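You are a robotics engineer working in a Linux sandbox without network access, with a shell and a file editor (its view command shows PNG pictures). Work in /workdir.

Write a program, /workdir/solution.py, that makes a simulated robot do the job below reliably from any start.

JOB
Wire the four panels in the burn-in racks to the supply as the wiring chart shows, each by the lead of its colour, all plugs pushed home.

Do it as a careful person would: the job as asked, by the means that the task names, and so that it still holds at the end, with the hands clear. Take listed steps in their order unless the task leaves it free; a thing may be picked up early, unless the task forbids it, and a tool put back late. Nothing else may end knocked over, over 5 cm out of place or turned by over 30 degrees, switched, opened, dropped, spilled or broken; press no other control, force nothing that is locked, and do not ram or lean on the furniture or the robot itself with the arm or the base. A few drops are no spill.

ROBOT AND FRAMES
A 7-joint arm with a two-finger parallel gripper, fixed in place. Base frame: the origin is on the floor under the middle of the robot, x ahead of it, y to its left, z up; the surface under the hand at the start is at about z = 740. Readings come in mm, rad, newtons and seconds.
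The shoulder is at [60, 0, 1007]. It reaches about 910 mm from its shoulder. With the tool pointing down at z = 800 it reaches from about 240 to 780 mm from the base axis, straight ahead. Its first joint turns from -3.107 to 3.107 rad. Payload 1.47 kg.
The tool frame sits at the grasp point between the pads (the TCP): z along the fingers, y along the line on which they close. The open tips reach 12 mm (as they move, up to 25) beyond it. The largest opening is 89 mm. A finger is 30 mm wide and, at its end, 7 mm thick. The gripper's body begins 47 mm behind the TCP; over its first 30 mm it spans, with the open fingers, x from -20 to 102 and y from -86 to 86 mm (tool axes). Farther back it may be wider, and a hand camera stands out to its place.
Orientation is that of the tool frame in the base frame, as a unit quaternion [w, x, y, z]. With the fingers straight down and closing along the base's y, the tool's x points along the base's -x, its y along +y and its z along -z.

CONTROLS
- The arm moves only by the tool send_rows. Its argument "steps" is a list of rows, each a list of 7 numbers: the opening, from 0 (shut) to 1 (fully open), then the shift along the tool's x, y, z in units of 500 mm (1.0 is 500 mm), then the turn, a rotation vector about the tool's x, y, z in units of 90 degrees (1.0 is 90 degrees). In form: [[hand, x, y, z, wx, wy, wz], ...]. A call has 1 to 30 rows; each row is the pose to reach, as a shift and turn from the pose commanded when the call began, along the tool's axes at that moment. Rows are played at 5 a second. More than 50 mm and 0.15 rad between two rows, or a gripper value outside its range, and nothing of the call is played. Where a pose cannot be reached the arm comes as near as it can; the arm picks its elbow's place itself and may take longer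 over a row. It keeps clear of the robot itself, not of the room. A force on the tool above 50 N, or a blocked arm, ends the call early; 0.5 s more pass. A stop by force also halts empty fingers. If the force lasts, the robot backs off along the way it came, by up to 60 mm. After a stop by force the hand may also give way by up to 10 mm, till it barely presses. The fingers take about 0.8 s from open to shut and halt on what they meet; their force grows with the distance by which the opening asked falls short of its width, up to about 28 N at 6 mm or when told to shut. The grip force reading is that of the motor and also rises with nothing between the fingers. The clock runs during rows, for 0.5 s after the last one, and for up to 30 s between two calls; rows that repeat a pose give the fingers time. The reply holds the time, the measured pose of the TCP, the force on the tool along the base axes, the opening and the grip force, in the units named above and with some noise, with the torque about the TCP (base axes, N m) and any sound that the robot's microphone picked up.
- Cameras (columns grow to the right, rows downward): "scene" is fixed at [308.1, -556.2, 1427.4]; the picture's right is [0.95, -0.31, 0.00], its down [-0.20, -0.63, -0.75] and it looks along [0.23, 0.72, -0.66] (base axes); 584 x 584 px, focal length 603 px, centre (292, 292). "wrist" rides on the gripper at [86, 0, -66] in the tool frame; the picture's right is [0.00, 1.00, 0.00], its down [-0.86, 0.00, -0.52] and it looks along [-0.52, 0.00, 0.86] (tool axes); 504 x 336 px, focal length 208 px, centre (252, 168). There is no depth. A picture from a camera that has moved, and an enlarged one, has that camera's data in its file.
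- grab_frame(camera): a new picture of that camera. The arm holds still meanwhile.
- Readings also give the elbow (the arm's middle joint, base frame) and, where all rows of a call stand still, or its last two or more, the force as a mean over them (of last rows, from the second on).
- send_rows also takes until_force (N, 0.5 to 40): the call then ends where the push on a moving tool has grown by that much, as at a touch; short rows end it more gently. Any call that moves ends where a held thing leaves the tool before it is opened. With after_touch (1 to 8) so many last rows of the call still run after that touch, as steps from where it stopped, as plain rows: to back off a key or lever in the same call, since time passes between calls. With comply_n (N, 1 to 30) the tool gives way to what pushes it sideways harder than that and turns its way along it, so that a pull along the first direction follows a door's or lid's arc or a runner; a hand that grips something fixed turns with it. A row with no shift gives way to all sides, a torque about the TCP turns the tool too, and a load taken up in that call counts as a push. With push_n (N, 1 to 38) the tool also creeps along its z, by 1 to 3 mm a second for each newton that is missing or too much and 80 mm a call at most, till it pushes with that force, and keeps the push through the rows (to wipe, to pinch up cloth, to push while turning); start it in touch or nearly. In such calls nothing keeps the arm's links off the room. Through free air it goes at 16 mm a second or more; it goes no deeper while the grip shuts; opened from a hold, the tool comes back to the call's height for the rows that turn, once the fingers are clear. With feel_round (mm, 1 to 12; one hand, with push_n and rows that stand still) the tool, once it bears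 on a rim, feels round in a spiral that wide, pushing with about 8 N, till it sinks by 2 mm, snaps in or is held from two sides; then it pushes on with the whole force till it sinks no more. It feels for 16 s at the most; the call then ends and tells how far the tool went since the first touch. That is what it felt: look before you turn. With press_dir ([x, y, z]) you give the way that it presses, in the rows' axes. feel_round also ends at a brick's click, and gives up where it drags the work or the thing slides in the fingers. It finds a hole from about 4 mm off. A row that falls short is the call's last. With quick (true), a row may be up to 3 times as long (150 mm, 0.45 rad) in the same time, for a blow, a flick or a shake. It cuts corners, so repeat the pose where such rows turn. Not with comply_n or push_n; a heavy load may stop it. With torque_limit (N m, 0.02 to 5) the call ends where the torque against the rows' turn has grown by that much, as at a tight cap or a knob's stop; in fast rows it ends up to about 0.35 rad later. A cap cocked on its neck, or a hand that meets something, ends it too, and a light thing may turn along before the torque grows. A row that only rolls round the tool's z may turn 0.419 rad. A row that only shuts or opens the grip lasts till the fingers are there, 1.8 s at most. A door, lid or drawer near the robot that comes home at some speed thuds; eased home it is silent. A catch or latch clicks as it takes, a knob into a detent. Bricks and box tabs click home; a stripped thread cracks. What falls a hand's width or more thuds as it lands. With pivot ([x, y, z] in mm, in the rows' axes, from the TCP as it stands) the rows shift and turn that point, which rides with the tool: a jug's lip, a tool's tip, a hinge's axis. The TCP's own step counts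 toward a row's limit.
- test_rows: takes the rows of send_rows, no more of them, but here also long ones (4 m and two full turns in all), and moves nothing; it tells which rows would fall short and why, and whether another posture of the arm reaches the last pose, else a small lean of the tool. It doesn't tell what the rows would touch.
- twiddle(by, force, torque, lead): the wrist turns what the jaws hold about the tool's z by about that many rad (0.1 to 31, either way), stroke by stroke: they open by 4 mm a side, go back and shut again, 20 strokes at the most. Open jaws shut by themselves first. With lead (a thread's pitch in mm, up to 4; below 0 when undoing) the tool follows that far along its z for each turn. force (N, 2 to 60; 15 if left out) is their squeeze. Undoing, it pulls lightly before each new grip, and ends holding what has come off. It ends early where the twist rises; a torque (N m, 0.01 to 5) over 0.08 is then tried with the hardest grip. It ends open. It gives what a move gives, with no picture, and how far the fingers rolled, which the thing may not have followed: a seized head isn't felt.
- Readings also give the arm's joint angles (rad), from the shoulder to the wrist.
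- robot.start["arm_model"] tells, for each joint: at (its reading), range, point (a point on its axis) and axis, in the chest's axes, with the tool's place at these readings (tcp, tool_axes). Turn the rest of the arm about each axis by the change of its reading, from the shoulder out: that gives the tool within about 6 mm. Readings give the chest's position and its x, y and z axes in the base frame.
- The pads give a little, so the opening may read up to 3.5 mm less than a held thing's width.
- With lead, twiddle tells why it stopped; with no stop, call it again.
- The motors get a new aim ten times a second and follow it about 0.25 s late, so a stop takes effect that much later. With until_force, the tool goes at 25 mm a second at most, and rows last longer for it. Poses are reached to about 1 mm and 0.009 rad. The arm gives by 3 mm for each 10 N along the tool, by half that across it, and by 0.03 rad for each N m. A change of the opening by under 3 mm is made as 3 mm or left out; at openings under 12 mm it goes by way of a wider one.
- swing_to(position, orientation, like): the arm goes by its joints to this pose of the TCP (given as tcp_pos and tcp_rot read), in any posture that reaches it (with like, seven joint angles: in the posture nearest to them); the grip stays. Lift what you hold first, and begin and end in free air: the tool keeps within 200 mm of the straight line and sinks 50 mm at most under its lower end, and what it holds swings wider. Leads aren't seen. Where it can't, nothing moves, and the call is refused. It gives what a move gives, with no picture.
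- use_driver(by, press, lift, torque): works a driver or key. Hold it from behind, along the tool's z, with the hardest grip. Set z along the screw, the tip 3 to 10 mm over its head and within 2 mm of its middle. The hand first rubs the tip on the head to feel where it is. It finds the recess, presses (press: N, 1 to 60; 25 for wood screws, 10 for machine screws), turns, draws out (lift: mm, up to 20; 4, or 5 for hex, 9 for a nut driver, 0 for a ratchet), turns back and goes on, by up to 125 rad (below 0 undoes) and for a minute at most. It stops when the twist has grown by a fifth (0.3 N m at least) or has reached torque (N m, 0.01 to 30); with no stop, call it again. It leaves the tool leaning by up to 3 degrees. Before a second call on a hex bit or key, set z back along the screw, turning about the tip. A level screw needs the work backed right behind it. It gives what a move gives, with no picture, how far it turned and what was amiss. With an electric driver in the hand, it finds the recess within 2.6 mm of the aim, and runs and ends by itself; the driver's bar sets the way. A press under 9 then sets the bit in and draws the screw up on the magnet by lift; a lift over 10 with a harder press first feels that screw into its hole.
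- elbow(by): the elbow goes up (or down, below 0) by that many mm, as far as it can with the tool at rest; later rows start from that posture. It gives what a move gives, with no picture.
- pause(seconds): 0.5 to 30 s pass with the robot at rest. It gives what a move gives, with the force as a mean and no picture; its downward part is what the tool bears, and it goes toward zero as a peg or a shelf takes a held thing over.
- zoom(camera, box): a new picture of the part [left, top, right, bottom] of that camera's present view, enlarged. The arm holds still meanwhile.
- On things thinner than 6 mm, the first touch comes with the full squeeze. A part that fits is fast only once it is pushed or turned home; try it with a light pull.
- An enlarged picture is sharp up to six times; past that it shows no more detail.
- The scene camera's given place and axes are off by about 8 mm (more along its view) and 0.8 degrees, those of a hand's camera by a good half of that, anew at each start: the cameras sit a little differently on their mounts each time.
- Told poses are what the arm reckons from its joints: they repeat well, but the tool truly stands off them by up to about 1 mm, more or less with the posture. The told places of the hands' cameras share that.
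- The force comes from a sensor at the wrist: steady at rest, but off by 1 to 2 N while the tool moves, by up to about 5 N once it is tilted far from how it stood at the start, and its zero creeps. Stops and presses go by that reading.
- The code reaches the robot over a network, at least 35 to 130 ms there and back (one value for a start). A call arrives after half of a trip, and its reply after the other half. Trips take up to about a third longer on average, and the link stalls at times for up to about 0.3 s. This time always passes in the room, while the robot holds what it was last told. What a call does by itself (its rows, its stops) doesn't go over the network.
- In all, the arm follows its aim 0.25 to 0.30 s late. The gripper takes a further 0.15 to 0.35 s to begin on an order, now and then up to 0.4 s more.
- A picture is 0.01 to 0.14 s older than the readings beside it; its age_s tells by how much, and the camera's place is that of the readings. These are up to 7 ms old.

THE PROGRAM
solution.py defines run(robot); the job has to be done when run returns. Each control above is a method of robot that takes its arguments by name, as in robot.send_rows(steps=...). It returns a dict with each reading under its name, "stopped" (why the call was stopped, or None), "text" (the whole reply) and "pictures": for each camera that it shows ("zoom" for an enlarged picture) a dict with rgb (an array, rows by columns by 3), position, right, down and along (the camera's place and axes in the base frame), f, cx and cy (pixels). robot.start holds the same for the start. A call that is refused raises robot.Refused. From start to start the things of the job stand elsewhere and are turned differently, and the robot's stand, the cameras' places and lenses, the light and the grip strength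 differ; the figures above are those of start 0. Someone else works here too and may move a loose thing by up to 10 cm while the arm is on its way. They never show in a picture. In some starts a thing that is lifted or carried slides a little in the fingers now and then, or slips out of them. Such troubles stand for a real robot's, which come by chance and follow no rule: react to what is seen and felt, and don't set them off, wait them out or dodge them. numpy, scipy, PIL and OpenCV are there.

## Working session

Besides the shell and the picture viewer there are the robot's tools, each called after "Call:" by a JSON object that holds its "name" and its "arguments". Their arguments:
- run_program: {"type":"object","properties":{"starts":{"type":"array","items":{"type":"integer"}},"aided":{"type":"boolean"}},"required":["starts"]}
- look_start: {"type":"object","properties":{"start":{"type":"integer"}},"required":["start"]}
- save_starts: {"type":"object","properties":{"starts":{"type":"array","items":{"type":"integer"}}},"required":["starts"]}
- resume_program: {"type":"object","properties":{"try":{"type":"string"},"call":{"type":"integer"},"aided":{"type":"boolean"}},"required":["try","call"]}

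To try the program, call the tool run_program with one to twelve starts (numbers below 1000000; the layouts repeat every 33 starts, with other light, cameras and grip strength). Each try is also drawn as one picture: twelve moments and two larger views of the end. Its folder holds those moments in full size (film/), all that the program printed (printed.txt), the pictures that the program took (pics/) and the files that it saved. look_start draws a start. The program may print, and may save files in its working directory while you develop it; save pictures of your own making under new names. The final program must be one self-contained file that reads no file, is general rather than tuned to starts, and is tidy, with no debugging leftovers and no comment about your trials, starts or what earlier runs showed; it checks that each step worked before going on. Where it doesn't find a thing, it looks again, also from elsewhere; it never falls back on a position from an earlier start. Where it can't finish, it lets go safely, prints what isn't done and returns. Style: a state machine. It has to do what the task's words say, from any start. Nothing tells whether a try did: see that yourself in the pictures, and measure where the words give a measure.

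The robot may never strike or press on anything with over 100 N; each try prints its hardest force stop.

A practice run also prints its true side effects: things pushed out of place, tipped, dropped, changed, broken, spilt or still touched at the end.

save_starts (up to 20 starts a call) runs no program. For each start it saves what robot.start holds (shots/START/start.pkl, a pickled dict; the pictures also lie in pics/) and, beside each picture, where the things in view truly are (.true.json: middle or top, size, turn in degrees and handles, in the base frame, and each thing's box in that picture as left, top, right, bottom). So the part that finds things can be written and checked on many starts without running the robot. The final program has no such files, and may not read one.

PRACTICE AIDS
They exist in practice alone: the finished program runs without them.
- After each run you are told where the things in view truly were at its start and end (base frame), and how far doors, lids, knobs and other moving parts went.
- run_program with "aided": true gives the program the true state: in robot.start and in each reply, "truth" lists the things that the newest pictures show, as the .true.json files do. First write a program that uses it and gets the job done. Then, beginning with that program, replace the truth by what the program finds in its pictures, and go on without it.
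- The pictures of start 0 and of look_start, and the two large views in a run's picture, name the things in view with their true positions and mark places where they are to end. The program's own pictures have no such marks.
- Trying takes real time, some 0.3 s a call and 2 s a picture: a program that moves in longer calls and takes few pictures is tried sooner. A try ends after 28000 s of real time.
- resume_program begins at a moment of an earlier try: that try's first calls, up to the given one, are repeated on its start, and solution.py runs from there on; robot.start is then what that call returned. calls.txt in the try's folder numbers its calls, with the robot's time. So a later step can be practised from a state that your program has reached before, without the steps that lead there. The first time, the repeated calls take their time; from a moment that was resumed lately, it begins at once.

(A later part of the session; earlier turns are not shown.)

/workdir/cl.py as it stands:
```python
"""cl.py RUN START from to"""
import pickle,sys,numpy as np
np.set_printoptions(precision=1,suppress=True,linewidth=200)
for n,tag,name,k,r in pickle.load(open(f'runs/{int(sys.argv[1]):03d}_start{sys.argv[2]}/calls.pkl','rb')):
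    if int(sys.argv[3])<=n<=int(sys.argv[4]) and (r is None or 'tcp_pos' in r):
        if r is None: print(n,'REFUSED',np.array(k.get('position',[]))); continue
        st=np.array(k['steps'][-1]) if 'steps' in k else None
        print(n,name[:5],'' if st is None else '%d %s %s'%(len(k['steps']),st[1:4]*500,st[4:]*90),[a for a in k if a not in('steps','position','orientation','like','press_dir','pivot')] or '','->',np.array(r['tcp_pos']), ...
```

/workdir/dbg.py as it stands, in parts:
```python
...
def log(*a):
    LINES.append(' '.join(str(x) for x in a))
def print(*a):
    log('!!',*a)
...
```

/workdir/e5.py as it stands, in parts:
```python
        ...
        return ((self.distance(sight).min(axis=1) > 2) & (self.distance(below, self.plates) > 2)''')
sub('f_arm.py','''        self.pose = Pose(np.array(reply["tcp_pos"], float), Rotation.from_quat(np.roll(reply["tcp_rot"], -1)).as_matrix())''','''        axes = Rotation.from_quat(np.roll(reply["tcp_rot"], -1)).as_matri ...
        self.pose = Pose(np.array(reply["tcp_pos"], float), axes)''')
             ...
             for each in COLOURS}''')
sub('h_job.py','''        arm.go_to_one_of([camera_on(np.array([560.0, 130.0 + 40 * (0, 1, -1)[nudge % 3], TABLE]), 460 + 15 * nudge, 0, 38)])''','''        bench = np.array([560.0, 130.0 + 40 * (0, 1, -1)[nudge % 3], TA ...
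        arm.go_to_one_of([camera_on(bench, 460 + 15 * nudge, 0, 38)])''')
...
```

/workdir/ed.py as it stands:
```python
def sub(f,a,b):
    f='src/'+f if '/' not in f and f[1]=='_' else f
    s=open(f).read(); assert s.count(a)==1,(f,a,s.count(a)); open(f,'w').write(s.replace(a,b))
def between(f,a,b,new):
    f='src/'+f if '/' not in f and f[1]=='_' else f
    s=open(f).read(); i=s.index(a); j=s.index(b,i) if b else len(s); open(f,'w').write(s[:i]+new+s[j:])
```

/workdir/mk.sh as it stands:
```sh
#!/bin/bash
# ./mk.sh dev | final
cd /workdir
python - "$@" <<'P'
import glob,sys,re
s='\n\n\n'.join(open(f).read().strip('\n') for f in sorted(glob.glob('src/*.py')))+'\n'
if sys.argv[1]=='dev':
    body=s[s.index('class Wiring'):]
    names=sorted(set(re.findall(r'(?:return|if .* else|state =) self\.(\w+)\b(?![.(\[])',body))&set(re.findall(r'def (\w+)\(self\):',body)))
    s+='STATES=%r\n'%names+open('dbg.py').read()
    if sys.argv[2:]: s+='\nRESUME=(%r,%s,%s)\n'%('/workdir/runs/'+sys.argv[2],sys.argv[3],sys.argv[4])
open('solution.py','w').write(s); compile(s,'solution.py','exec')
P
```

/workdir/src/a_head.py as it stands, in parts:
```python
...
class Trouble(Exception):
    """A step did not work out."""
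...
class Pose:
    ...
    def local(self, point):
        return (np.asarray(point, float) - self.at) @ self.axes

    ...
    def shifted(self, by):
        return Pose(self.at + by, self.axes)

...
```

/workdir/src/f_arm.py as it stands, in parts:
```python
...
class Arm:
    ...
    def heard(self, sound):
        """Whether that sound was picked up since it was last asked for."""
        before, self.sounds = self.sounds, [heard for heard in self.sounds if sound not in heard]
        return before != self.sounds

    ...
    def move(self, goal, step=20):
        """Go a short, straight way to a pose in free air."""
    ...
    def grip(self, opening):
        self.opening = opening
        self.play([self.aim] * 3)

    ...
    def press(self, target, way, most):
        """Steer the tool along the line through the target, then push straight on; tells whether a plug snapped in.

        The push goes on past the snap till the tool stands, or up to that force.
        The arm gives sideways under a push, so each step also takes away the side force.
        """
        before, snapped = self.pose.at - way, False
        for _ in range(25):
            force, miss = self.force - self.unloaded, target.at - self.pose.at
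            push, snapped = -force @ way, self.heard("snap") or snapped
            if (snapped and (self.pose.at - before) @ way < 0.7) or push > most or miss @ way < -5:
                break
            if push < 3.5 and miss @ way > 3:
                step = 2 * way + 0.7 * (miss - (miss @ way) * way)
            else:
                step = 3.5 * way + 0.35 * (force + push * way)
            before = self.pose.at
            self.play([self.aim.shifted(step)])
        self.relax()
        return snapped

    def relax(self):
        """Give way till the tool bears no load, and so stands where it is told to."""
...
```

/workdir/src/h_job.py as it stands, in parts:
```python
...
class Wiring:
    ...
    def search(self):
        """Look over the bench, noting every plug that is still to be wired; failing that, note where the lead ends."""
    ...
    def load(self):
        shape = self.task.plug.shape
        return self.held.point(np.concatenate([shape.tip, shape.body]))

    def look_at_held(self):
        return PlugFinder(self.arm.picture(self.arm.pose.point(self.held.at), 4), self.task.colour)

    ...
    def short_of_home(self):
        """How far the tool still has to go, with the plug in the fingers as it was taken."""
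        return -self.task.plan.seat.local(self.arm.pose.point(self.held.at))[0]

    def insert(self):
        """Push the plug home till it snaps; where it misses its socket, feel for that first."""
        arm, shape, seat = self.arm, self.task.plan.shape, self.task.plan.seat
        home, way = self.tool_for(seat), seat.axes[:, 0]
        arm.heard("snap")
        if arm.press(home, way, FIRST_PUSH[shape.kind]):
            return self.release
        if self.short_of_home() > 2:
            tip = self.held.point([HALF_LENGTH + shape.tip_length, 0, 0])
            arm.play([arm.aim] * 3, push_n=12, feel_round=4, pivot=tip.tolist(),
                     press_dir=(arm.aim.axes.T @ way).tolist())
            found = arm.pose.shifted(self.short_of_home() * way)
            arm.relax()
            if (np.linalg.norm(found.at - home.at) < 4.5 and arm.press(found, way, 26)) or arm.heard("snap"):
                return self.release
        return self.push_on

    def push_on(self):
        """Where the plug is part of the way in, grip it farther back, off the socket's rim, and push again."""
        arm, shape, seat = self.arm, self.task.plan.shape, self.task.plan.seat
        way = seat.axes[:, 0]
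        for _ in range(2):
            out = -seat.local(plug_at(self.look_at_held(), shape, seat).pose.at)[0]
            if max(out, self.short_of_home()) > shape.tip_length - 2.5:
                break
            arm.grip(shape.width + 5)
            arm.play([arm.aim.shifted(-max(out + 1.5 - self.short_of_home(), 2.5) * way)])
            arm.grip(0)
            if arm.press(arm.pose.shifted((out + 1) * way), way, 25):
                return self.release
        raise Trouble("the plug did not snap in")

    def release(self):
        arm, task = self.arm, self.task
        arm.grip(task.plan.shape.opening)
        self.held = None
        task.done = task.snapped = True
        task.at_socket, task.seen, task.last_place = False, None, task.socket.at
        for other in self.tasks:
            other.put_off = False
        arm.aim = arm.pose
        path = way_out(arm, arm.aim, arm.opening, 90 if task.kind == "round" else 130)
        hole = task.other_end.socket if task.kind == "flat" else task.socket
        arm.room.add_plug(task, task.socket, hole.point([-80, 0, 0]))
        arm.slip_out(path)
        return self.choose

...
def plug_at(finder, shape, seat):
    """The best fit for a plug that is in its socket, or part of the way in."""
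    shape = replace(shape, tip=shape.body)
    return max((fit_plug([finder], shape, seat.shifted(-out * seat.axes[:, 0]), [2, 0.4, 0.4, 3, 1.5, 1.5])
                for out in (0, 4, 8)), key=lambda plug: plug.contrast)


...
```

```bash
cd /workdir && for s in 102 41 3 104; do echo == $s; grep -E "locate|push_on|press|!!|heard|REGRASP|regrasp| out |tilt" runs/043_start$s/log.txt | grep -v "chart" | sed -E 's/ lead to (channel|panel)//; s/ +/ /g; s/\] \[[^]]*\] (True|False)/] \1/; s/^ at .*\) ([0-9.]+ tilt.*)/ \1/' | cut -c1-60 | tr '\n' ';' | sed 's/;#[0-9]* locate/\n/g' | cut -c1-330; echo; done
```

```text
== 102
#52 locate yellow 3; 12.0 tilt 0; press [ 5.7 -0.5 0.9] True
 blue 2; 12.0 tilt 0; press [ 5. -0.7 0.4] False;#109 push_on ;!! push_on: the plug did not snap in
 white 1; 12.0 tilt None
 white 1; 12.0 tilt 0; press [ 5.9 -0.5 0.2] False;#187 push_on ;!! push_on: the plug did not snap in
 red 4; 12.0 tilt 0; press [ 5.3 -0.5 0.9] False;#232 push_on ;!! push_on: the plug did not snap in
 blue 2; 12.0 tilt 0; press [ 6. -0.6 -0.3] False;#279 push_on ;!! push_on: the plug did not snap in
 blue 2; 12.0 tilt 0
 blue 2; 12.0 tilt 0; press [ 0.9 -0.7 0.7] True
 white 1; 12.0 tilt None
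 white 1; 12.0 tilt 0; press [-0.1 -0.4 0.6] True
 red 4; 12.0 tilt 0; press [ 5.4 -0.8 0.5] False;#456 push_on ;!! push_on: the plug did not snap in
 red 4; 12.0 tilt 0;!! tow: something is under the fingers
 red 4; 12.0 tilt 0; press [ 2.4 -0.6 0.8] True
 yellow A; 15.0 tilt 45; press [ 1.9 -0.3 1. ] False;#575 push_on ; press [ 3. -0.7 4.7] False;!! push_on: the plug did not snap in
 blue D; 15.0 tilt 55; press [ 2.4 -0.2 -0.4] False;#650 push_on ; press [-1.4 -0.3 -0.5] True
 yellow A; 15.0 tilt 45; press [2.9 0. 0.9] False;#701 push_on ; press [ 4.3 -0.4 8.6] False; press [ 4.6 -0.9 8.4] False;!! push_on: the plug did not snap in
 red C; 15.0 tilt 65; #782 heard None stopped in row 1: the force on the tool pas; press [ 2. -0.1 0.1] False;#793 push_on ; press [-5.8 0. -6.4] True
 yellow A; 15.0 tilt 45
 yellow A; 15.0 tilt 45
 yellow A; 15.0 tilt 45; press [ 1.1 -0.1 0.9] True
 white B
 white B; 12.0 tilt 55; press [-1.1 -2. 1.5] False;#957 push_on ;!! push_on: the plug did not snap in
 white B; 12.0 tilt 55; press [ 1.4 0. -0.9] False;#1019 push_on ; press [-1.2 0.1 0. ] True; out yellow 3 0 [642.0, 156.0, 780.0]; out blue 2 0 [642.0, 204.0, 780.0]; out white 1 0.6451635545745986 [642.0, 252.0, 780.0]; out red 4 0 [642.0, 108.0, 780.0]; out yellow A 0.7276168362878936 [685.0, 535.0, 789.0]; out white B 2.2004

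== 41
#42 locate yellow 3; 12.0 tilt None;!! tow: there is no good place to draw the plug to
 blue 2; 12.0 tilt 0; press [ 0.2 -0.3 0.5] False;#84 push_on ;!! push_on: the plug did not snap in
 white 1; 12.0 tilt 0;!! grasp: the fingers closed to 9.1 mm
 red 4; 12.0 tilt 0; press [ 4.4 -0.1 -0.1] True
 yellow 3; 12.0 tilt None
 yellow 3; 12.0 tilt 0
 yellow 3; 12.0 tilt 0; press [-0.5 -0.4 0.5] True
 blue 2; 12.0 tilt 0; press [ 4.6 -0.4 0.6] False;#281 push_on ;!! push_on: the plug did not snap in
 white 1; 12.0 tilt 0;!! grasp: the fingers closed to 9.9 mm
 blue 2; 12.0 tilt 0
 blue 2; 12.0 tilt 0; press [-1.1 -0.6 0.1] True
 white 1; 12.0 tilt 0
 white 1; 12.0 tilt 0;!! tow: no free piece of the lead is in sight
 white 1; 12.0 tilt 0;!! tow: no free piece of the lead is in sight
 white 1; 12.0 tilt 0
 white 1; 12.0 tilt 0; press [-0.4 -0.3 0.7] True
 yellow A; 12.0 tilt 55; press [3. 0.4 0.8] False;#575 push_on ; press [0.1 0.3 2.5] False; press [0.8 0.1 7.2] True
 white B
 white B; 12.0 tilt 40; press [2.4 0.2 0.1] False;#655 push_on ; press [-2. 0.4 0.6] True
 blue D
 blue D; 15.0 tilt 55; press [-0.2 0.2 -0. ] False;#714 push_on ;!! push_on: the plug did not snap in
 blue D; 15.0 tilt 55; press [ 2.4 0.5 -0.2] True
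 red C; 15.0 tilt 65; press [ 2.2 0.4 -0.3] True; out yellow 3 0 [642.0, 106.0, 780.0]; out blue 2 0 [642.0, 154.0, 780.0]; out white 1 0 [642.0, 202.0, 780.0]; out red 4 1.5194347959202024 [641.0, 58.0, 780.0];!! inspect: the red 4 is not home; out yellow A 0.9947532325412566 [686.0, 485.0, 789.0]; out white B 0.770642016387455

== 3
#52 locate yellow 3; 12.0 tilt 0; press [ 5.6 0.1 -2.4] False;#80 push_on ;!! push_on: the plug did not snap in
 blue 2; 12.0 tilt 0; press [ 5.6 0.1 -1.4] False;#125 push_on ; #132 heard None stopped in row 1: the held thing left the t; press [ 5.8 -0.3 1.3] False; press [6.5 0.3 1. ] False;!! push_on: the plug did not snap in
 white 1; 12.0 tilt None
 white 1; 12.0 tilt 0; press [ 4.8 -0. 0.2] False;#204 push_on ; press [ 5.3 -0.2 0.7] True
 yellow 3; 12.0 tilt 0; press [ 5.5 -0.4 -0.9] False;#244 push_on ; press [-4.8 -0.5 -0.8] True;#255 regrasp blue 2; out blue 2 inf [582.0, 301.0, 746.0]
 blue 2; 12.0 tilt 0; press [ 5.9 -0.5 -2.2] False;#300 push_on ;!! push_on: the plug did not snap in
 red 4; 12.0 tilt 0; press [ 4. -0.3 -0.9] False;#349 push_on ; press [ 0.9 -0.2 -1.8] True
 blue 2; 12.0 tilt 0
 blue 2; 12.0 tilt 0; press [ 1.4 -0.3 -1.4] True
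 yellow A; 15.0 tilt 50; press [ 4.9 -0.5 -1.3] True
 white B
 white B; 12.0 tilt 55; press [ 4.9 -0.7 -1.3] False;#523 push_on ;!! push_on: the plug did not snap in; #527 heard pop [-0.2, -0.4, 0.5]; out yellow 3 0.1861803398074045 [642.0, 156.0, 780.0]; out blue 2 0 [642.0, 204.0, 780.0]; out white 1 0 [642.0, 252.0, 779.0]; out red 4 0.9188266305304232 [642.0, 108.0, 780.0]; out yellow 
 blue D
 blue D; 12.0 tilt 55; press [ 5.8 0.2 -1.1] True
 white B; 12.0 tilt 55; press [ 4.9 -0. 0.7] False;#643 push_on ; press [-0.2 -0.3 1.5] True
 red C; 15.0 tilt None
 red C; 15.0 tilt 65; press [-0.9 -0.1 0.7] False;#726 push_on ; press [ 3.6 -0.3 1.4] True; out yellow 3 0.27199279966987555 [642.0, 156.0, 780.0]; out blue 2 0 [642.0, 204.0, 780.0]; out white 1 0 [642.0, 252.0, 779.0]; out red 4 0.9194354452952216 [642.0, 108.0, 780.0]; out yellow A 0 [684.0, 535.0, 790.0]; out white B 0 [686

== 104
#43 locate yellow 3; 12.0 tilt 0; press [ 5.5 0.1 -0. ] True
 blue 2; 12.0 tilt 0; press [ 4.2 -0.4 0. ] False;#100 push_on ; press [ 3.7 -0.3 -0.9] True;!! release: a lead holds the hand back
 white 1; 12.0 tilt 0; press [ 5.4 -0.2 -0.7] False;#156 push_on ; press [-1.6 -0.1 -0.4] True
 red 4; 12.0 tilt 0; press [ 5.2 -0.1 -0.3] False;#196 push_on ; press [ 4.1 -0.3 -1.4] True
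 yellow A; 15.0 tilt 30; press [ 6.1 -0.4 2.6] True
 white B; 15.0 tilt 55; press [ 3.6 -0.6 -0.1] False;#307 push_on ; press [-2.2 -0.6 0.6] True
 blue D; 15.0 tilt 55; press [3.5 0.6 0.6] True
 red C; 15.0 tilt 65; press [3. 0.1 0.2] True; out yellow 3 0 [692.0, 106.0, 780.0]; out blue 2 0.6800336167684103 [692.0, 154.0, 779.0]; out white 1 0 [692.0, 202.0, 780.0]; out red 4 0 [692.0, 58.0, 780.0]; out yellow A 0 [734.0, 485.0, 790.0]; out white B 0.008177810223969687 [735.0, 404.0, 789.0]; out blue D 0 [734.0, -206.0
```

```bash
cd /workdir && cat > t53.py <<'E'
import pickle,re,numpy as np,sys
for s in sys.argv[2:]:
    d=f'runs/{int(sys.argv[1]):03d}_start{s}'
    P=[p for p in pickle.load(open(d+'/log.pkl','rb')) if p['tag']=='push_on']
    L=open(d+'/log.txt').read()
    for p in P:
        f=p['fits']; k=int(np.argmax([x[6] for x in f])); b=f[k]; way=f[0][3][:,0]
        col=p['task'].split()[0]; t=p['truth'].get(f'{b[0]} {col} plug',{}).get('centre')
        i=L.index('fit#%d'%p['n']); r=re.search(r'press \[.*|!! .*',L[i:])[0]
        print(s,p['n'],p['task'][:3]+p['task'][-1],b[1],'out %.1f c %.2f'%((f[0][2]-b[4])@way,b[6]),[round(x[6],2) for x in f],t,r[:32],r[-5:])
E
python t53.py 43 102 41 3 104
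```

```text
102 110 blu2 12.0 out 8.9 c 0.18 [0.14, 0.18, 0.16] [637.0, 204.0, 780.0] !! push_on: the plug did not sna ap in
102 188 whi1 12.0 out 14.3 c 0.44 [0.44, 0.41, 0.31] [641.0, 252.0, 780.0] !! push_on: the plug did not sna ap in
102 233 red4 12.0 out 14.4 c 0.20 [0.11, 0.12, 0.2] [637.0, 108.0, 779.0] !! push_on: the plug did not sna ap in
102 280 blu2 12.0 out 8.2 c 0.17 [0.15, 0.17, 0.16] [640.0, 204.0, 779.0] !! push_on: the plug did not sna ap in
102 457 red4 12.0 out 13.7 c 0.18 [0.11, 0.1, 0.18] [637.0, 108.0, 779.0] !! push_on: the plug did not sna ap in
102 576 yelA 15.0 out 3.5 c 0.50 [0.5, 0.5, 0.5] [685.0, 538.0, 793.0] press [ 3.  -0.7  4.7] [0.1 0.1  False
102 593 yelA 15.0 out 5.9 c 0.45 [0.42, 0.43, 0.45] [685.0, 531.0, 795.0] !! push_on: the plug did not sna ap in
102 651 bluD 15.0 out 2.1 c 0.53 [0.5, 0.48, 0.53] [685.0, -156.0, 791.0] press [-1.4 -0.3 -0.5] [-0.  -0.  True
102 702 yelA 15.0 out 3.7 c 0.45 [0.44, 0.44, 0.45] [685.0, 536.0, 793.0] press [ 4.3 -0.4  8.6] [-0.   0. False
102 720 yelA 15.0 out -0.4 c 0.41 [0.41, 0.34, 0.31] [685.0, 522.0, 791.0] press [ 4.6 -0.9  8.4] [ 0.1  0. False
102 794 redC 15.0 out 1.9 c 0.51 [0.51, 0.51, 0.51] [685.0, -74.0, 791.0] press [-5.8  0.  -6.4] [-0.   0.  True
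102 958 whiB 12.0 out 6.6 c 0.40 [0.36, 0.4, 0.3] [684.0, 456.0, 796.0] !! push_on: the plug did not sna ap in
102 1020 whiB 12.0 out 4.2 c 0.41 [0.41, 0.41, 0.33] [687.0, 453.0, 794.0] press [-1.2  0.1  0. ] [-0.2  0.  True
41 85 blu2 12.0 out 10.1 c 0.25 [0.21, 0.24, 0.25] [634.0, 154.0, 780.0] !! push_on: the plug did not sna ap in
41 282 blu2 12.0 out 8.2 c 0.23 [0.23, 0.22, 0.23] [638.0, 154.0, 780.0] !! push_on: the plug did not sna ap in
41 576 yelA 12.0 out 3.0 c 0.54 [0.52, 0.54, 0.52] [685.0, 485.0, 792.0] press [0.1 0.3 2.5] [-0.   0.3 - False
41 591 yelA 12.0 out 2.7 c 0.45 [0.45, 0.45, 0.42] [690.0, 485.0, 791.0] press [0.8 0.1 7.2] [ 0.   0.3 -  True
41 656 whiB 12.0 out 2.8 c 0.48 [0.42, 0.42, 0.48] [687.0, 403.0, 792.0] press [-2.   0.4  0.6] [ 0.   0.  True
41 715 bluD 15.0 out 5.2 c 0.43 [0.43, 0.43, 0.41] [685.0, -211.0, 793.0] !! push_on: the plug did not sna ap in
3 81 yel3 12.0 out 9.7 c 0.25 [0.2, 0.25, 0.23] [640.0, 156.0, 780.0] !! push_on: the plug did not sna ap in
3 126 blu2 12.0 out 4.9 c 0.23 [0.2, 0.23, 0.22] [638.0, 204.0, 781.0] press [ 5.8 -0.3  1.3] [0.  0.2  False
3 135 blu2 12.0 out 3.6 c 0.26 [0.24, 0.24, 0.26] [629.0, 218.0, 747.0] press [6.5 0.3 1. ] [0.  0.2 0.1 False
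3 205 whi1 12.0 out -2.1 c 0.24 [0.24, 0.14, 0.09] [637.0, 252.0, 780.0] press [ 5.3 -0.2  0.7] [ 0.1  0.  True
3 245 yel3 12.0 out 6.6 c 0.35 [0.3, 0.35, 0.31] [639.0, 156.0, 780.0] press [-4.8 -0.5 -0.8] [ 0.1  0.  True
3 301 blu2 12.0 out 9.2 c 0.23 [0.18, 0.17, 0.23] [641.0, 204.0, 780.0] !! push_on: the plug did not sna ap in
3 350 red4 12.0 out 4.2 c 0.23 [0.12, 0.23, 0.13] [638.0, 108.0, 780.0] press [ 0.9 -0.2 -1.8] [0.2 0.1   True
3 524 whiB 12.0 out 21.9 c 0.40 [0.24, 0.24, 0.4] [685.0, 453.0, 791.0] !! push_on: the plug did not sna ap in
3 644 whiB 12.0 out 1.5 c 0.42 [0.41, 0.42, 0.32] [685.0, 453.0, 792.0] press [-0.2 -0.3  1.5] [-0.1  0.  True
3 727 redC 15.0 out 2.7 c 0.35 [0.32, 0.32, 0.35] [685.0, -72.0, 796.0] press [ 3.6 -0.3  1.4] [ 0.   0.  True
104 101 blu2 12.0 out 4.4 c 0.24 [0.23, 0.24, 0.21] [688.0, 154.0, 780.0] press [ 3.7 -0.3 -0.9] [ 0.   0.  True
104 157 whi1 12.0 out 2.7 c 0.30 [0.28, 0.3, 0.29] [690.0, 202.0, 780.0] press [-1.6 -0.1 -0.4] [-0.1  0.  True
104 197 red4 12.0 out 5.0 c 0.18 [0.16, 0.16, 0.18] [689.0, 58.0, 780.0] press [ 4.1 -0.3 -1.4] [0.  0.1   True
104 308 whiB 15.0 out 3.0 c 0.53 [0.53, 0.42, 0.43] [735.0, 405.0, 792.0] press [-2.2 -0.6  0.6] [ 0.  -0.  True
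```

```bash
cd /workdir && python cl.py 43 3 514 528; python cl.py 43 102 776 800 | cut -c1-150
```

```text
514 send_ 1 [1.1 0.2 1.7] [0. 0. 0.]  -> [664.8 451.  809.6] [ 0.  -0.6  0.4] 11.9  
515 send_ 1 [0.9 0.4 1.8] [0. 0. 0.]  -> [665.5 452.  807.7] [ 0.  -0.7  0.4] 11.9  
516 send_ 1 [ 1.3 -0.3  1.5] [0. 0. 0.]  -> [665.5 452.  805.4] [ 0.1 -0.6  0.4] 11.9  
517 send_ 1 [ 2.  -0.1  2.9] [0. 0. 0.]  -> [665.3 452.1 803.4] [ 0.3 -0.5  2. ] 11.9  
518 send_ 1 [ 1.9 -0.   2.9] [0. 0. 0.]  -> [665.  451.8 802.6] [-0.6 -0.6  5.6] 11.9  
519 send_ 1 [ 2.2 -0.1  2.7] [0. 0. 0.]  -> [665.8 452.1 801.8] [-0.4 -1.4  8.4] 11.9  
520 send_ 1 [ 2.1 -0.3  2.8] [0. 0. 0.]  -> [666.1 452.  800.2] [-1.1 -2.4 10.5] 11.9  
521 send_ 1 [ 2.3 -0.7  2.6] [0. 0. 0.]  -> [666.5 452.2 799.5] [-1.8 -2.4 13.1] 11.9  
522 send_ 1 [ 2.6 -0.7  2.5] [0. 0. 0.]  -> [666.1 452.1 797.7] [-0.8 -1.8 14.7] 11.9  
523 send_ 1 [-10.1   2.1  -9.7] [0. 0. 0.]  -> [666.4 452.2 798. ] [ 0.7 -0.2  1.8] 11.9 snap 
525 send_ 1 [-3.   0.1 -4. ] [0. 0. 0.]  -> [666.5 452.2 798.1] [ 4.3  2.2 -4.6] 11.9  
526 send_ 1 [-4.1  0.9 -3.3] [0. 0. 0.]  -> [666.7 452.1 798.8] [ 4.3  3.  -7.9] 11.9  
527 send_ 1 [-4.1  1.2 -3.3] [0. 0. 0.]  -> [669.3 454.4 812.4] [-0.2 -0.4  0.5] 11.9 pop 
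528 send_ 1 [-2.8  0.  -4.2] [0. 0. 0.]  -> [669.4 453.8 816.8] [ 0.  -0.5  0.3] 11.9  
776 send_ 1 [1.2 0.  1.6] [0. 0. 0.]  -> [686.1 -54.4 804.5] [-0.6  0.6  0.5] 15.1  
777 send_ 1 [ 0.6 -0.   1.9] [0. 0. 0.]  -> [686.6 -54.9 803. ] [-0.5 -0.3  2.7] 15.1  
778 send_ 1 [1.1 0.1 3.3] [0. 0. 0.]  -> [686.6 -54.8 801.3] [-1.7  0.2  5.6] 15.1  
779 send_ 1 [ 1.3 -0.3  3.3] [0. 0. 0.]  -> [686.6 -54.8 801. ] [-1.5  0.4  8.9] 15.1  
780 send_ 1 [ 1.3 -0.3  3.2] [0. 0. 0.]  -> [686.7 -54.7 800.9] [-5.   0.9 14.3] 15.1  
781 send_ 1 [ 1.5 -1.5  3.2] [0. 0. 0.]  -> [686.6 -54.9 801. ] [-5.8  1.6 19.2] 15.1  
782 send_ 1 [ 1.7 -1.8  3.1] [0. 0. 0.]  -> [685.9 -54.5 797.8] [ 1.4 -0.4  1.4] 15.1  stopped in row 1: the force on the tool passe
783 send_ 1 [1.1 0.7 3.3] [0. 0. 0.]  -> [686.  -54.5 797.8] [-6.3  1.6  8.9] 15.1  
784 send_ 1 [ 1.8 -2.   3. ] [0. 0. 0.]  -> [685.9 -54.5 797.8] [-2.4  1.  10.3] 15.1  
785 send_ 1 [ 1.6 -0.6  3.1] [0. 0. 0.]  -> [685.9 -54.6 797.7] [-5.8  1.6 17.3] 15.1  
786 send_ 1 [ 1.8 -1.8  3. ] [0. 0. 0.]  -> [685.8 -54.5 797.7] [-5.9 -4.8 19. ] 15.1  
787 send_ 1 [-0.3 -1.9  4. ] [0. 0. 0.]  -> [685.5 -54.7 797.5] [-4.4  4.3 23. ] 15.1  
788 send_ 1 [ 2.6 -1.3  2.6] [0. 0. 0.]  -> [685.5 -54.9 797.2] [-6.4 -3.1 28.9] 16.1  
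789 send_ 1 [ -8.7   6.5 -18.4] [0. 0. 0.]  -> [686.  -54.5 796.9] [ -3.7 -14.8   8.1] 16.3  
790 send_ 1 [-8.7 -1.5 -0.2] [0. 0. 0.]  -> [685.9 -54.5 796.9] [ 6.8  7.6 -7.5] 16.3  
791 send_ 1 [4.7 3.7 2. ] [0. 0. 0.]  -> [686.1 -54.5 796.6] [-4.6  6.8  1.8] 16.3  
792 send_ 1 [ 2.4 -1.9 -2. ] [0. 0. 0.]  -> [686.1 -54.4 796.6] [-1.9 -8.   5.7] 16.1  
793 send_ 1 [-5.2 -0.6 -0.6] [0. 0. 0.]  -> [686.1 -54.5 798. ] [ 3.8  6.4 -4.3] 14.9  
795 send_ 3 [0. 0. 0.] [0. 0. 0.]  -> [686.1 -54.5 798. ] [-0.8  0.6  0.3] 19.9  
796 send_ 1 [-2.3  0.  -4.8] [0. 0. 0.]  -> [684.9 -60.7 805.9] [-0.3  0.8  0.5] 19.9  
797 send_ 3 [0. 0. 0.] [0. 0. 0.]  -> [685.5 -61.  806.3] [2.1 0.9 0.9] 15.1  
798 send_ 1 [1.5 1.  3.1] [0. 0. 0.]  -> [685.9 -60.8 805.8] [-3.1  1.8  7.1] 15.1 snap 
799 send_ 1 [-8.3 -1.2 -2.6] [0. 0. 0.]  -> [685.6 -61.2 805.9] [ 3.5  5.1 -2.8] 15.1  
800 send_ 1 [2.6 2.1 0.4] [0. 0. 0.]  -> [685.9 -61.1 805.9] [-1.8  3.9  1.2] 15.1  
```

```bash
cd /workdir && python - <<'E'
from ed import *
sub('f_arm.py','''        self.relax()
        return snapped
''','''        self.relax()
        return self.heard("snap") or snapped
''')
between('h_job.py','            if (np.linalg.norm(found.at - home.at) < 4.5','    def release','''            if (np.linalg.norm(found.at - home.at) < 4.5 and arm.press(found, way, 26)) or arm.heard("snap"):
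                return self.release
        if shape.kind == "flat" and np.linalg.norm(arm.pose.at - home.at) < 4:
            return self.push_on
        raise Trouble("the plug did not snap in")

    def push_on(self):
        """Where the fingers meet the socket with the plug nearly home, grip it farther back and push again."""
        arm, shape, seat = self.arm, self.task.plan.shape, self.task.plan.seat
        plug, way = plug_at(self.look_at_held(), shape, seat), seat.axes[:, 0]
        out = -seat.local(plug.pose.at)[0]
        if plug.contrast > 0.3 and out < 3.3:
            arm.grip(shape.width + 5)
            arm.move(arm.aim.shifted(-max(out - self.short_of_home(), 2.5) * way))
            arm.grip(0)
            if arm.press(arm.pose.shifted(3 * way), way, 22):
                return self.release
        raise Trouble("the plug did not snap in")

''')
E
./mk.sh dev; grep -n "def insert" -A45 src/h_job.py | head -50
```

```text
324:    def insert(self):
325-        """Push the plug home till it snaps; where it misses its socket, feel for that first."""
326-        arm, shape, seat = self.arm, self.task.plan.shape, self.task.plan.seat
327-        home, way = self.tool_for(seat), seat.axes[:, 0]
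328-        arm.heard("snap")
329-        if arm.press(home, way, FIRST_PUSH[shape.kind]):
330-            return self.release
331-        if self.short_of_home() > 2:
332-            tip = self.held.point([HALF_LENGTH + shape.tip_length, 0, 0])
333-            arm.play([arm.aim] * 3, push_n=12, feel_round=4, pivot=tip.tolist(),
334-                     press_dir=(arm.aim.axes.T @ way).tolist())
335-            found = arm.pose.shifted(self.short_of_home() * way)
336-            arm.relax()
337-            if (np.linalg.norm(found.at - home.at) < 4.5 and arm.press(found, way, 26)) or arm.heard("snap"):
338-                return self.release
339-        if shape.kind == "flat" and np.linalg.norm(arm.pose.at - home.at) < 4:
340-            return self.push_on
341-        raise Trouble("the plug did not snap in")
342-
343-    def push_on(self):
344-        """Where the fingers meet the socket with the plug nearly home, grip it farther back and push again."""
345-        arm, shape, seat = self.arm, self.task.plan.shape, self.task.plan.seat
346-        plug, way = plug_at(self.look_at_held(), shape, seat), seat.axes[:, 0]
347-        out = -seat.local(plug.pose.at)[0]
348-        if plug.contrast > 0.3 and out < 3.3:
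349-            arm.grip(shape.width + 5)
350-            arm.move(arm.aim.shifted(-max(out - self.short_of_home(), 2.5) * way))
351-            arm.grip(0)
352-            if arm.press(arm.pose.shifted(3 * way), way, 22):
353-                return self.release
354-        raise Trouble("the plug did not snap in")
355-
356-    def release(self):
357-        arm, task = self.arm, self.task
358-        arm.grip(task.plan.shape.opening)
359-        self.held = None
360-        task.done = task.snapped = True
361-        task.at_socket, task.seen, task.last_place = False, None, task.socket.at
362-        for other in self.tasks:
363-            other.put_off = False
364-        arm.aim = arm.pose
365-        path = way_out(arm, arm.aim, arm.opening, 90 if task.kind == "round" else 130)
366-        hole = task.other_end.socket if task.kind == "flat" else task.socket
367-        arm.room.add_plug(task, task.socket, hole.point([-80, 0, 0]))
368-        arm.slip_out(path)
369-        return self.choose
```

Call:
{"name": "run_program", "arguments": {"starts": [102,107,132,133,135,136,137,139,140,143,144,145], "aided": true}}

```text
start 102: the program ran to its end; ended at 697 s after 494 calls; force stops 0; side effects: none; picture: runs/044_start102/film.png
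truly, at the start (base frame, mm): red test lead middle [438.0, 209.0, 742.0]; flat red plug middle [437.0, -52.0, 746.0], turned -94.0 degrees; round red plug middle [439.0, 471.0, 746.0], turned 3.0 degrees; yellow test lead middle [447.0, 118.0, 743.0]; flat yellow plug middle [395.0, 370.0, 746.0], turned -75.0 degrees; round yellow plug middle [466.0, -143.0, 746.0], turned 5.0 degrees; blue test lead middle [550.0, 79.0, 742.0]; flat blue plug middle [522.0, -180.0, 746.0], turned -113.0 degrees; round blue plug middle [578.0, 339.0, 746.0], turned -35.0 degrees; white test lead middle [568.0, 326.0, 742.0]; flat white plug middle [515.0, 581.0, 746.0], turned -95.0 degrees; round white plug middle [622.0, 69.0, 746.0], turned 14.0 degrees
truly, at the end (base frame, mm): red test lead middle [585.0, 50.0, 794.0]; flat red plug middle [685.0, -75.0, 789.0], turned 89.0 degrees; round red plug middle [642.0, 108.0, 780.0], turned -84.0 degrees; yellow test lead middle [607.0, 345.0, 794.0]; flat yellow plug middle [686.0, 535.0, 789.0], turned 90.0 degrees; round yellow plug middle [642.0, 156.0, 780.0], turned 92.0 degrees; blue test lead middle [596.0, 8.0, 788.0]; flat blue plug middle [685.0, -157.0, 789.0], turned 89.0 degrees; round blue plug middle [642.0, 204.0, 780.0], turned -83.0 degrees; white test lead middle [591.0, 356.0, 783.0]; flat white plug middle [686.0, 453.0, 790.0], turned 89.0 degrees; round white plug middle [642.0, 252.0, 780.0], turned -91.0 degrees
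done 8 fails [0, 0, 1, 0, 0, 0, 0, 1] calls 494 clock 697.3 cpu 35

start 107: the program ran to its end; ended at 780 s after 544 calls; force stops 0; side effects: none; picture: runs/044_start107/film.png
truly, at the start (base frame, mm): red test lead middle [461.0, 91.0, 742.0]; flat red plug middle [478.0, -169.0, 746.0], turned -102.0 degrees; round red plug middle [443.0, 353.0, 746.0], turned 6.0 degrees; yellow test lead middle [555.0, 288.0, 743.0]; flat yellow plug middle [497.0, 541.0, 746.0], turned -76.0 degrees; round yellow plug middle [614.0, 33.0, 746.0], turned 13.0 degrees; blue test lead middle [563.0, 44.0, 743.0]; flat blue plug middle [542.0, -216.0, 746.0], turned -116.0 degrees; round blue plug middle [585.0, 305.0, 746.0], turned -1.0 degrees; white test lead middle [559.0, 172.0, 743.0]; flat white plug middle [565.0, 431.0, 746.0], turned -122.0 degrees; round white plug middle [563.0, -89.0, 746.0], turned -14.0 degrees
truly, at the end (base frame, mm): red test lead middle [593.0, 26.0, 807.0]; flat red plug middle [685.0, -125.0, 789.0], turned 90.0 degrees; round red plug middle [642.0, 58.0, 780.0], turned -69.0 degrees; yellow test lead middle [604.0, 301.0, 793.0]; flat yellow plug middle [685.0, 485.0, 789.0], turned 91.0 degrees; round yellow plug middle [642.0, 106.0, 779.0], turned -99.0 degrees; blue test lead middle [597.0, -33.0, 785.0]; flat blue plug middle [685.0, -207.0, 789.0], turned 90.0 degrees; round blue plug middle [642.0, 154.0, 780.0], turned -79.0 degrees; white test lead middle [580.0, 260.0, 806.0]; flat white plug middle [686.0, 403.0, 789.0], turned 90.0 degrees; round white plug middle [642.0, 202.0, 780.0], turned 66.0 degrees
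done 8 fails [3, 0, 1, 0, 0, 1, 0, 0] calls 544 clock 780.1 cpu 41

start 132: the program ran to its end; ended at 521 s after 394 calls; force stops 0; side effects: none; picture: runs/044_start132/film.png
truly, at the start (base frame, mm): red test lead middle [572.0, 33.0, 742.0]; flat red plug middle [533.0, -225.0, 746.0], turned -122.0 degrees; round red plug middle [609.0, 292.0, 746.0], turned -7.0 degrees; yellow test lead middle [483.0, 270.0, 742.0]; flat yellow plug middle [524.0, 527.0, 746.0], turned -150.0 degrees; round yellow plug middle [442.0, 11.0, 746.0], turned -7.0 degrees; blue test lead middle [481.0, 99.0, 742.0]; flat blue plug middle [430.0, -157.0, 746.0], turned -135.0 degrees; round blue plug middle [532.0, 356.0, 746.0], turned -10.0 degrees; white test lead middle [595.0, 208.0, 743.0]; flat white plug middle [567.0, 464.0, 746.0], turned 15.0 degrees; round white plug middle [677.0, -38.0, 746.0], turned -160.0 degrees
truly, at the end (base frame, mm): red test lead middle [606.0, 31.0, 792.0]; flat red plug middle [685.0, -125.0, 789.0], turned 90.0 degrees; round red plug middle [642.0, 58.0, 780.0], turned -90.0 degrees; yellow test lead middle [607.0, 291.0, 803.0]; flat yellow plug middle [685.0, 485.0, 789.0], turned 91.0 degrees; round yellow plug middle [642.0, 106.0, 780.0], turned 96.0 degrees; blue test lead middle [606.0, -16.0, 791.0]; flat blue plug middle [685.0, -206.0, 789.0], turned 89.0 degrees; round blue plug middle [642.0, 154.0, 780.0], turned -91.0 degrees; white test lead middle [591.0, 250.0, 789.0]; flat white plug middle [686.0, 403.0, 789.0], turned -89.0 degrees; round white plug middle [642.0, 201.0, 780.0], turned -84.0 degrees
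done 8 fails [0, 0, 0, 0, 0, 0, 0, 0] calls 393 clock 520.9 cpu 28

start 133: the program ran to its end; ended at 657 s after 471 calls; force stops 0; side effects: none; picture: runs/044_start133/film.png
truly, at the start (base frame, mm): red test lead middle [425.0, 108.0, 742.0]; flat red plug middle [464.0, -149.0, 746.0], turned -97.0 degrees; round red plug middle [386.0, 368.0, 746.0], turned 10.0 degrees; yellow test lead middle [495.0, 115.0, 742.0]; flat yellow plug middle [495.0, 376.0, 746.0], turned -136.0 degrees; round yellow plug middle [495.0, -147.0, 746.0], turned 1.0 degrees; blue test lead middle [558.0, -59.0, 742.0]; flat blue plug middle [498.0, -312.0, 746.0], turned -102.0 degrees; round blue plug middle [623.0, 195.0, 746.0], turned -12.0 degrees; white test lead middle [557.0, 95.0, 743.0]; flat white plug middle [567.0, 356.0, 746.0], turned -131.0 degrees; round white plug middle [554.0, -167.0, 746.0], turned -22.0 degrees
truly, at the end (base frame, mm): red test lead middle [565.0, -114.0, 793.0]; flat red plug middle [685.0, -174.0, 789.0], turned 89.0 degrees; round red plug middle [642.0, 8.0, 780.0], turned -71.0 degrees; yellow test lead middle [605.0, 257.0, 780.0]; flat yellow plug middle [685.0, 435.0, 789.0], turned 90.0 degrees; round yellow plug middle [642.0, 56.0, 780.0], turned 97.0 degrees; blue test lead middle [593.0, -87.0, 786.0]; flat blue plug middle [685.0, -256.0, 789.0], turned 89.0 degrees; round blue plug middle [642.0, 104.0, 780.0], turned -90.0 degrees; white test lead middle [627.0, 257.0, 772.0]; flat white plug middle [686.0, 354.0, 789.0], turned 90.0 degrees; round white plug middle [642.0, 152.0, 780.0], turned 98.0 degrees
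done 8 fails [0, 1, 0, 0, 0, 1, 0, 0] calls 471 clock 657.1 cpu 32

start 135: the program ran to its end; ended at 885 s after 619 calls; force stops 1, the hardest at 50 N; side effects: none; picture: runs/044_start135/film.png
truly, at the start (base frame, mm): red test lead middle [438.0, 209.0, 742.0]; flat red plug middle [437.0, -52.0, 746.0], turned -94.0 degrees; round red plug middle [439.0, 471.0, 746.0], turned 3.0 degrees; yellow test lead middle [447.0, 118.0, 743.0]; flat yellow plug middle [395.0, 370.0, 746.0], turned -75.0 degrees; round yellow plug middle [466.0, -143.0, 746.0], turned 5.0 degrees; blue test lead middle [550.0, 79.0, 742.0]; flat blue plug middle [522.0, -180.0, 746.0], turned -113.0 degrees; round blue plug middle [578.0, 339.0, 746.0], turned -35.0 degrees; white test lead middle [568.0, 326.0, 742.0]; flat white plug middle [515.0, 581.0, 746.0], turned -95.0 degrees; round white plug middle [622.0, 69.0, 746.0], turned 14.0 degrees
truly, at the end (base frame, mm): red test lead middle [585.0, 50.0, 791.0]; flat red plug middle [685.0, -75.0, 789.0], turned 90.0 degrees; round red plug middle [642.0, 108.0, 780.0], turned -96.0 degrees; yellow test lead middle [606.0, 345.0, 788.0]; flat yellow plug middle [685.0, 535.0, 789.0], turned 91.0 degrees; round yellow plug middle [642.0, 156.0, 780.0], turned 118.0 degrees; blue test lead middle [602.0, 21.0, 783.0]; flat blue plug middle [685.0, -157.0, 789.0], turned 90.0 degrees; round blue plug middle [642.0, 204.0, 779.0], turned -42.0 degrees; white test lead middle [565.0, 358.0, 779.0]; flat white plug middle [685.0, 453.0, 789.0], turned -89.0 degrees; round white plug middle [642.0, 252.0, 780.0], turned -89.0 degrees
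done 8 fails [0, 0, 6, 0, 0, 0, 0, 1] calls 619 clock 885.0 cpu 48

start 136: the program ran to its end; ended at 590 s after 426 calls; force stops 0; side effects: none; picture: runs/044_start136/film.png
truly, at the start (base frame, mm): red test lead middle [494.0, -10.0, 743.0]; flat red plug middle [543.0, -266.0, 746.0], turned 102.0 degrees; round red plug middle [453.0, 247.0, 746.0], turned 0.0 degrees; yellow test lead middle [479.0, 66.0, 742.0]; flat yellow plug middle [494.0, 326.0, 746.0], turned -115.0 degrees; round yellow plug middle [471.0, -195.0, 746.0], turned -1.0 degrees; blue test lead middle [520.0, 163.0, 744.0]; flat blue plug middle [550.0, -95.0, 747.0], turned 12.0 degrees; round blue plug middle [517.0, 425.0, 746.0], turned -179.0 degrees; white test lead middle [575.0, 216.0, 742.0]; flat white plug middle [565.0, 477.0, 746.0], turned -116.0 degrees; round white plug middle [585.0, -46.0, 746.0], turned 4.0 degrees
truly, at the end (base frame, mm): red test lead middle [587.0, 11.0, 790.0]; flat red plug middle [685.0, -125.0, 789.0], turned 90.0 degrees; round red plug middle [642.0, 58.0, 780.0], turned 89.0 degrees; yellow test lead middle [609.0, 289.0, 787.0]; flat yellow plug middle [685.0, 485.0, 789.0], turned 91.0 degrees; round yellow plug middle [642.0, 106.0, 780.0], turned 96.0 degrees; blue test lead middle [598.0, -24.0, 789.0]; flat blue plug middle [685.0, -206.0, 789.0], turned 88.0 degrees; round blue plug middle [642.0, 154.0, 780.0], turned 90.0 degrees; white test lead middle [611.0, 244.0, 786.0]; flat white plug middle [685.0, 403.0, 789.0], turned 90.0 degrees; round white plug middle [642.0, 202.0, 780.0], turned 91.0 degrees
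done 8 fails [0, 0, 0, 0, 0, 0, 0, 1] calls 426 clock 589.5 cpu 30

start 137: the program ran to its end; ended at 530 s after 400 calls; force stops 0; side effects: none; picture: runs/044_start137/film.png
truly, at the start (base frame, mm): red test lead middle [560.0, 0.0, 742.0]; flat red plug middle [601.0, -254.0, 746.0], turned -89.0 degrees; round red plug middle [496.0, 252.0, 746.0], turned 11.0 degrees; yellow test lead middle [506.0, 132.0, 742.0]; flat yellow plug middle [467.0, 389.0, 746.0], turned -116.0 degrees; round yellow plug middle [551.0, -125.0, 746.0], turned 6.0 degrees; blue test lead middle [583.0, 19.0, 744.0]; flat blue plug middle [485.0, -215.0, 746.0], turned 151.0 degrees; round blue plug middle [625.0, 266.0, 746.0], turned 6.0 degrees; white test lead middle [584.0, 189.0, 742.0]; flat white plug middle [558.0, 448.0, 746.0], turned -96.0 degrees; round white plug middle [611.0, -71.0, 746.0], turned 8.0 degrees
truly, at the end (base frame, mm): red test lead middle [650.0, 34.0, 801.0]; flat red plug middle [735.0, -124.0, 789.0], turned 89.0 degrees; round red plug middle [692.0, 58.0, 780.0], turned -89.0 degrees; yellow test lead middle [654.0, 287.0, 805.0]; flat yellow plug middle [735.0, 485.0, 789.0], turned 89.0 degrees; round yellow plug middle [692.0, 106.0, 780.0], turned 95.0 degrees; blue test lead middle [655.0, -14.0, 802.0]; flat blue plug middle [735.0, -207.0, 789.0], turned 90.0 degrees; round blue plug middle [692.0, 154.0, 780.0], turned 88.0 degrees; white test lead middle [633.0, 260.0, 796.0]; flat white plug middle [735.0, 403.0, 789.0], turned 90.0 degrees; round white plug middle [692.0, 202.0, 780.0], turned 87.0 degrees
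done 8 fails [0, 0, 0, 0, 0, 0, 0, 0] calls 400 clock 530.3 cpu 28

start 139: the program ran to its end; ended at 562 s after 406 calls; force stops 0; side effects: none; picture: runs/044_start139/film.png
truly, at the start (base frame, mm): red test lead middle [477.0, 47.0, 743.0]; flat red plug middle [466.0, -212.0, 746.0], turned -120.0 degrees; round red plug middle [460.0, 307.0, 746.0], turned -11.0 degrees; yellow test lead middle [468.0, 235.0, 742.0]; flat yellow plug middle [525.0, 487.0, 746.0], turned -117.0 degrees; round yellow plug middle [410.0, -17.0, 746.0], turned -9.0 degrees; blue test lead middle [560.0, 36.0, 742.0]; flat blue plug middle [534.0, -223.0, 746.0], turned -100.0 degrees; round blue plug middle [587.0, 297.0, 746.0], turned -4.0 degrees; white test lead middle [539.0, 156.0, 743.0]; flat white plug middle [525.0, 416.0, 746.0], turned -115.0 degrees; round white plug middle [554.0, -106.0, 747.0], turned -29.0 degrees
truly, at the end (base frame, mm): red test lead middle [593.0, 25.0, 809.0]; flat red plug middle [685.0, -124.0, 789.0], turned 90.0 degrees; round red plug middle [642.0, 58.0, 780.0], turned -109.0 degrees; yellow test lead middle [603.0, 289.0, 805.0]; flat yellow plug middle [685.0, 485.0, 789.0], turned 90.0 degrees; round yellow plug middle [642.0, 106.0, 780.0], turned 97.0 degrees; blue test lead middle [594.0, -35.0, 791.0]; flat blue plug middle [685.0, -206.0, 789.0], turned 90.0 degrees; round blue plug middle [642.0, 154.0, 780.0], turned -85.0 degrees; white test lead middle [586.0, 256.0, 799.0]; flat white plug middle [685.0, 403.0, 789.0], turned 91.0 degrees; round white plug middle [642.0, 202.0, 780.0], turned 79.0 degrees
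done 8 fails [0, 0, 0, 0, 0, 0, 0, 0] calls 406 clock 561.8 cpu 27

start 140: the program ran to its end; ended at 1621 s after 1054 calls; force stops 0; side effects: none; picture: runs/044_start140/film.png
truly, at the start (base frame, mm): red test lead middle [461.0, 91.0, 742.0]; flat red plug middle [478.0, -169.0, 746.0], turned -102.0 degrees; round red plug middle [443.0, 353.0, 746.0], turned 6.0 degrees; yellow test lead middle [555.0, 288.0, 743.0]; flat yellow plug middle [497.0, 541.0, 746.0], turned -76.0 degrees; round yellow plug middle [614.0, 33.0, 746.0], turned 13.0 degrees; blue test lead middle [563.0, 44.0, 743.0]; flat blue plug middle [542.0, -216.0, 746.0], turned -116.0 degrees; round blue plug middle [585.0, 305.0, 746.0], turned -1.0 degrees; white test lead middle [559.0, 172.0, 743.0]; flat white plug middle [565.0, 431.0, 746.0], turned -122.0 degrees; round white plug middle [563.0, -89.0, 746.0], turned -14.0 degrees
truly, at the end (base frame, mm): red test lead middle [565.0, -62.0, 785.0]; flat red plug middle [685.0, -125.0, 789.0], turned 91.0 degrees; round red plug middle [642.0, 58.0, 780.0], turned -75.0 degrees; yellow test lead middle [602.0, 307.0, 782.0]; flat yellow plug middle [686.0, 485.0, 789.0], turned 91.0 degrees; round yellow plug middle [642.0, 106.0, 780.0], turned -72.0 degrees; blue test lead middle [598.0, -37.0, 783.0]; flat blue plug middle [685.0, -207.0, 789.0], turned 89.0 degrees; round blue plug middle [642.0, 154.0, 780.0], turned -65.0 degrees; white test lead middle [590.0, 351.0, 781.0]; flat white plug middle [685.0, 404.0, 789.0], turned 91.0 degrees; round white plug middle [642.0, 202.0, 780.0], turned -91.0 degrees
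done 8 fails [3, 0, 4, 0, 0, 9, 0, 0] calls 1054 clock 1620.8 cpu 82

start 143: the program ran to its end; ended at 567 s after 410 calls; force stops 0; side effects: none; picture: runs/044_start143/film.png
truly, at the start (base frame, mm): red test lead middle [418.0, 145.0, 742.0]; flat red plug middle [376.0, -113.0, 746.0], turned -116.0 degrees; round red plug middle [460.0, 403.0, 746.0], turned -7.0 degrees; yellow test lead middle [461.0, 219.0, 742.0]; flat yellow plug middle [487.0, 479.0, 746.0], turned -148.0 degrees; round yellow plug middle [435.0, -42.0, 746.0], turned -4.0 degrees; blue test lead middle [504.0, 91.0, 742.0]; flat blue plug middle [490.0, -169.0, 746.0], turned -129.0 degrees; round blue plug middle [519.0, 353.0, 746.0], turned -2.0 degrees; white test lead middle [587.0, 225.0, 742.0]; flat white plug middle [531.0, 479.0, 746.0], turned -106.0 degrees; round white plug middle [644.0, -32.0, 746.0], turned 14.0 degrees
truly, at the end (base frame, mm): red test lead middle [564.0, -61.0, 799.0]; flat red plug middle [685.0, -125.0, 789.0], turned 90.0 degrees; round red plug middle [642.0, 58.0, 780.0], turned -89.0 degrees; yellow test lead middle [603.0, 304.0, 792.0]; flat yellow plug middle [685.0, 485.0, 789.0], turned 91.0 degrees; round yellow plug middle [642.0, 106.0, 780.0], turned 94.0 degrees; blue test lead middle [600.0, -16.0, 791.0]; flat blue plug middle [685.0, -207.0, 789.0], turned 90.0 degrees; round blue plug middle [642.0, 154.0, 780.0], turned -86.0 degrees; white test lead middle [591.0, 249.0, 786.0]; flat white plug middle [685.0, 403.0, 789.0], turned -89.0 degrees; round white plug middle [642.0, 202.0, 780.0], turned 89.0 degrees
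done 8 fails [0, 0, 0, 0, 0, 0, 0, 1] calls 410 clock 566.5 cpu 29

start 144: the program ran to its end; ended at 629 s after 485 calls; force stops 0; side effects: none; picture: runs/044_start144/film.png
truly, at the start (base frame, mm): red test lead middle [426.0, 78.0, 742.0]; flat red plug middle [463.0, -180.0, 746.0], turned -98.0 degrees; round red plug middle [389.0, 337.0, 746.0], turned 10.0 degrees; yellow test lead middle [523.0, -2.0, 743.0]; flat yellow plug middle [582.0, 251.0, 746.0], turned -88.0 degrees; round yellow plug middle [467.0, -257.0, 746.0], turned -9.0 degrees; blue test lead middle [527.0, -32.0, 742.0]; flat blue plug middle [529.0, -291.0, 746.0], turned -94.0 degrees; round blue plug middle [522.0, 229.0, 746.0], turned 3.0 degrees; white test lead middle [546.0, 187.0, 743.0]; flat white plug middle [523.0, 446.0, 746.0], turned -88.0 degrees; round white plug middle [553.0, -72.0, 746.0], turned -13.0 degrees
truly, at the end (base frame, mm): red test lead middle [566.0, -110.0, 786.0]; flat red plug middle [685.0, -175.0, 789.0], turned 90.0 degrees; round red plug middle [642.0, 8.0, 780.0], turned -82.0 degrees; yellow test lead middle [619.0, 247.0, 779.0]; flat yellow plug middle [685.0, 435.0, 789.0], turned 89.0 degrees; round yellow plug middle [642.0, 56.0, 780.0], turned 102.0 degrees; blue test lead middle [607.0, -61.0, 787.0]; flat blue plug middle [685.0, -256.0, 789.0], turned 90.0 degrees; round blue plug middle [642.0, 104.0, 780.0], turned -82.0 degrees; white test lead middle [587.0, 215.0, 776.0]; flat white plug middle [685.0, 353.0, 789.0], turned 90.0 degrees; round white plug middle [642.0, 152.0, 780.0], turned 89.0 degrees
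done 8 fails [0, 0, 0, 0, 0, 0, 0, 0] calls 485 clock 628.6 cpu 34

start 145: the program ran to its end; ended at 855 s after 597 calls; force stops 0; side effects: none; picture: runs/044_start145/film.png
truly, at the start (base frame, mm): red test lead middle [455.0, 160.0, 742.0]; flat red plug middle [454.0, -101.0, 746.0], turned -104.0 degrees; round red plug middle [423.0, 415.0, 746.0], turned 35.0 degrees; yellow test lead middle [494.0, 229.0, 743.0]; flat yellow plug middle [458.0, 485.0, 746.0], turned -91.0 degrees; round yellow plug middle [594.0, -3.0, 746.0], turned 18.0 degrees; blue test lead middle [494.0, 99.0, 743.0]; flat blue plug middle [493.0, -160.0, 746.0], turned -145.0 degrees; round blue plug middle [446.0, 353.0, 746.0], turned 4.0 degrees; white test lead middle [546.0, 29.0, 742.0]; flat white plug middle [567.0, 288.0, 746.0], turned -117.0 degrees; round white plug middle [523.0, -233.0, 746.0], turned -6.0 degrees
truly, at the end (base frame, mm): red test lead middle [561.0, -51.0, 805.0]; flat red plug middle [685.0, -125.0, 789.0], turned 89.0 degrees; round red plug middle [642.0, 58.0, 780.0], turned 59.0 degrees; yellow test lead middle [601.0, 304.0, 794.0]; flat yellow plug middle [685.0, 485.0, 789.0], turned 91.0 degrees; round yellow plug middle [642.0, 106.0, 780.0], turned 103.0 degrees; blue test lead middle [604.0, -13.0, 795.0]; flat blue plug middle [685.0, -207.0, 789.0], turned 90.0 degrees; round blue plug middle [642.0, 154.0, 780.0], turned -75.0 degrees; white test lead middle [588.0, 260.0, 803.0]; flat white plug middle [685.0, 403.0, 789.0], turned 91.0 degrees; round white plug middle [642.0, 202.0, 780.0], turned 78.0 degrees
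done 8 fails [0, 0, 0, 0, 0, 4, 0, 1] calls 597 clock 854.9 cpu 41
```

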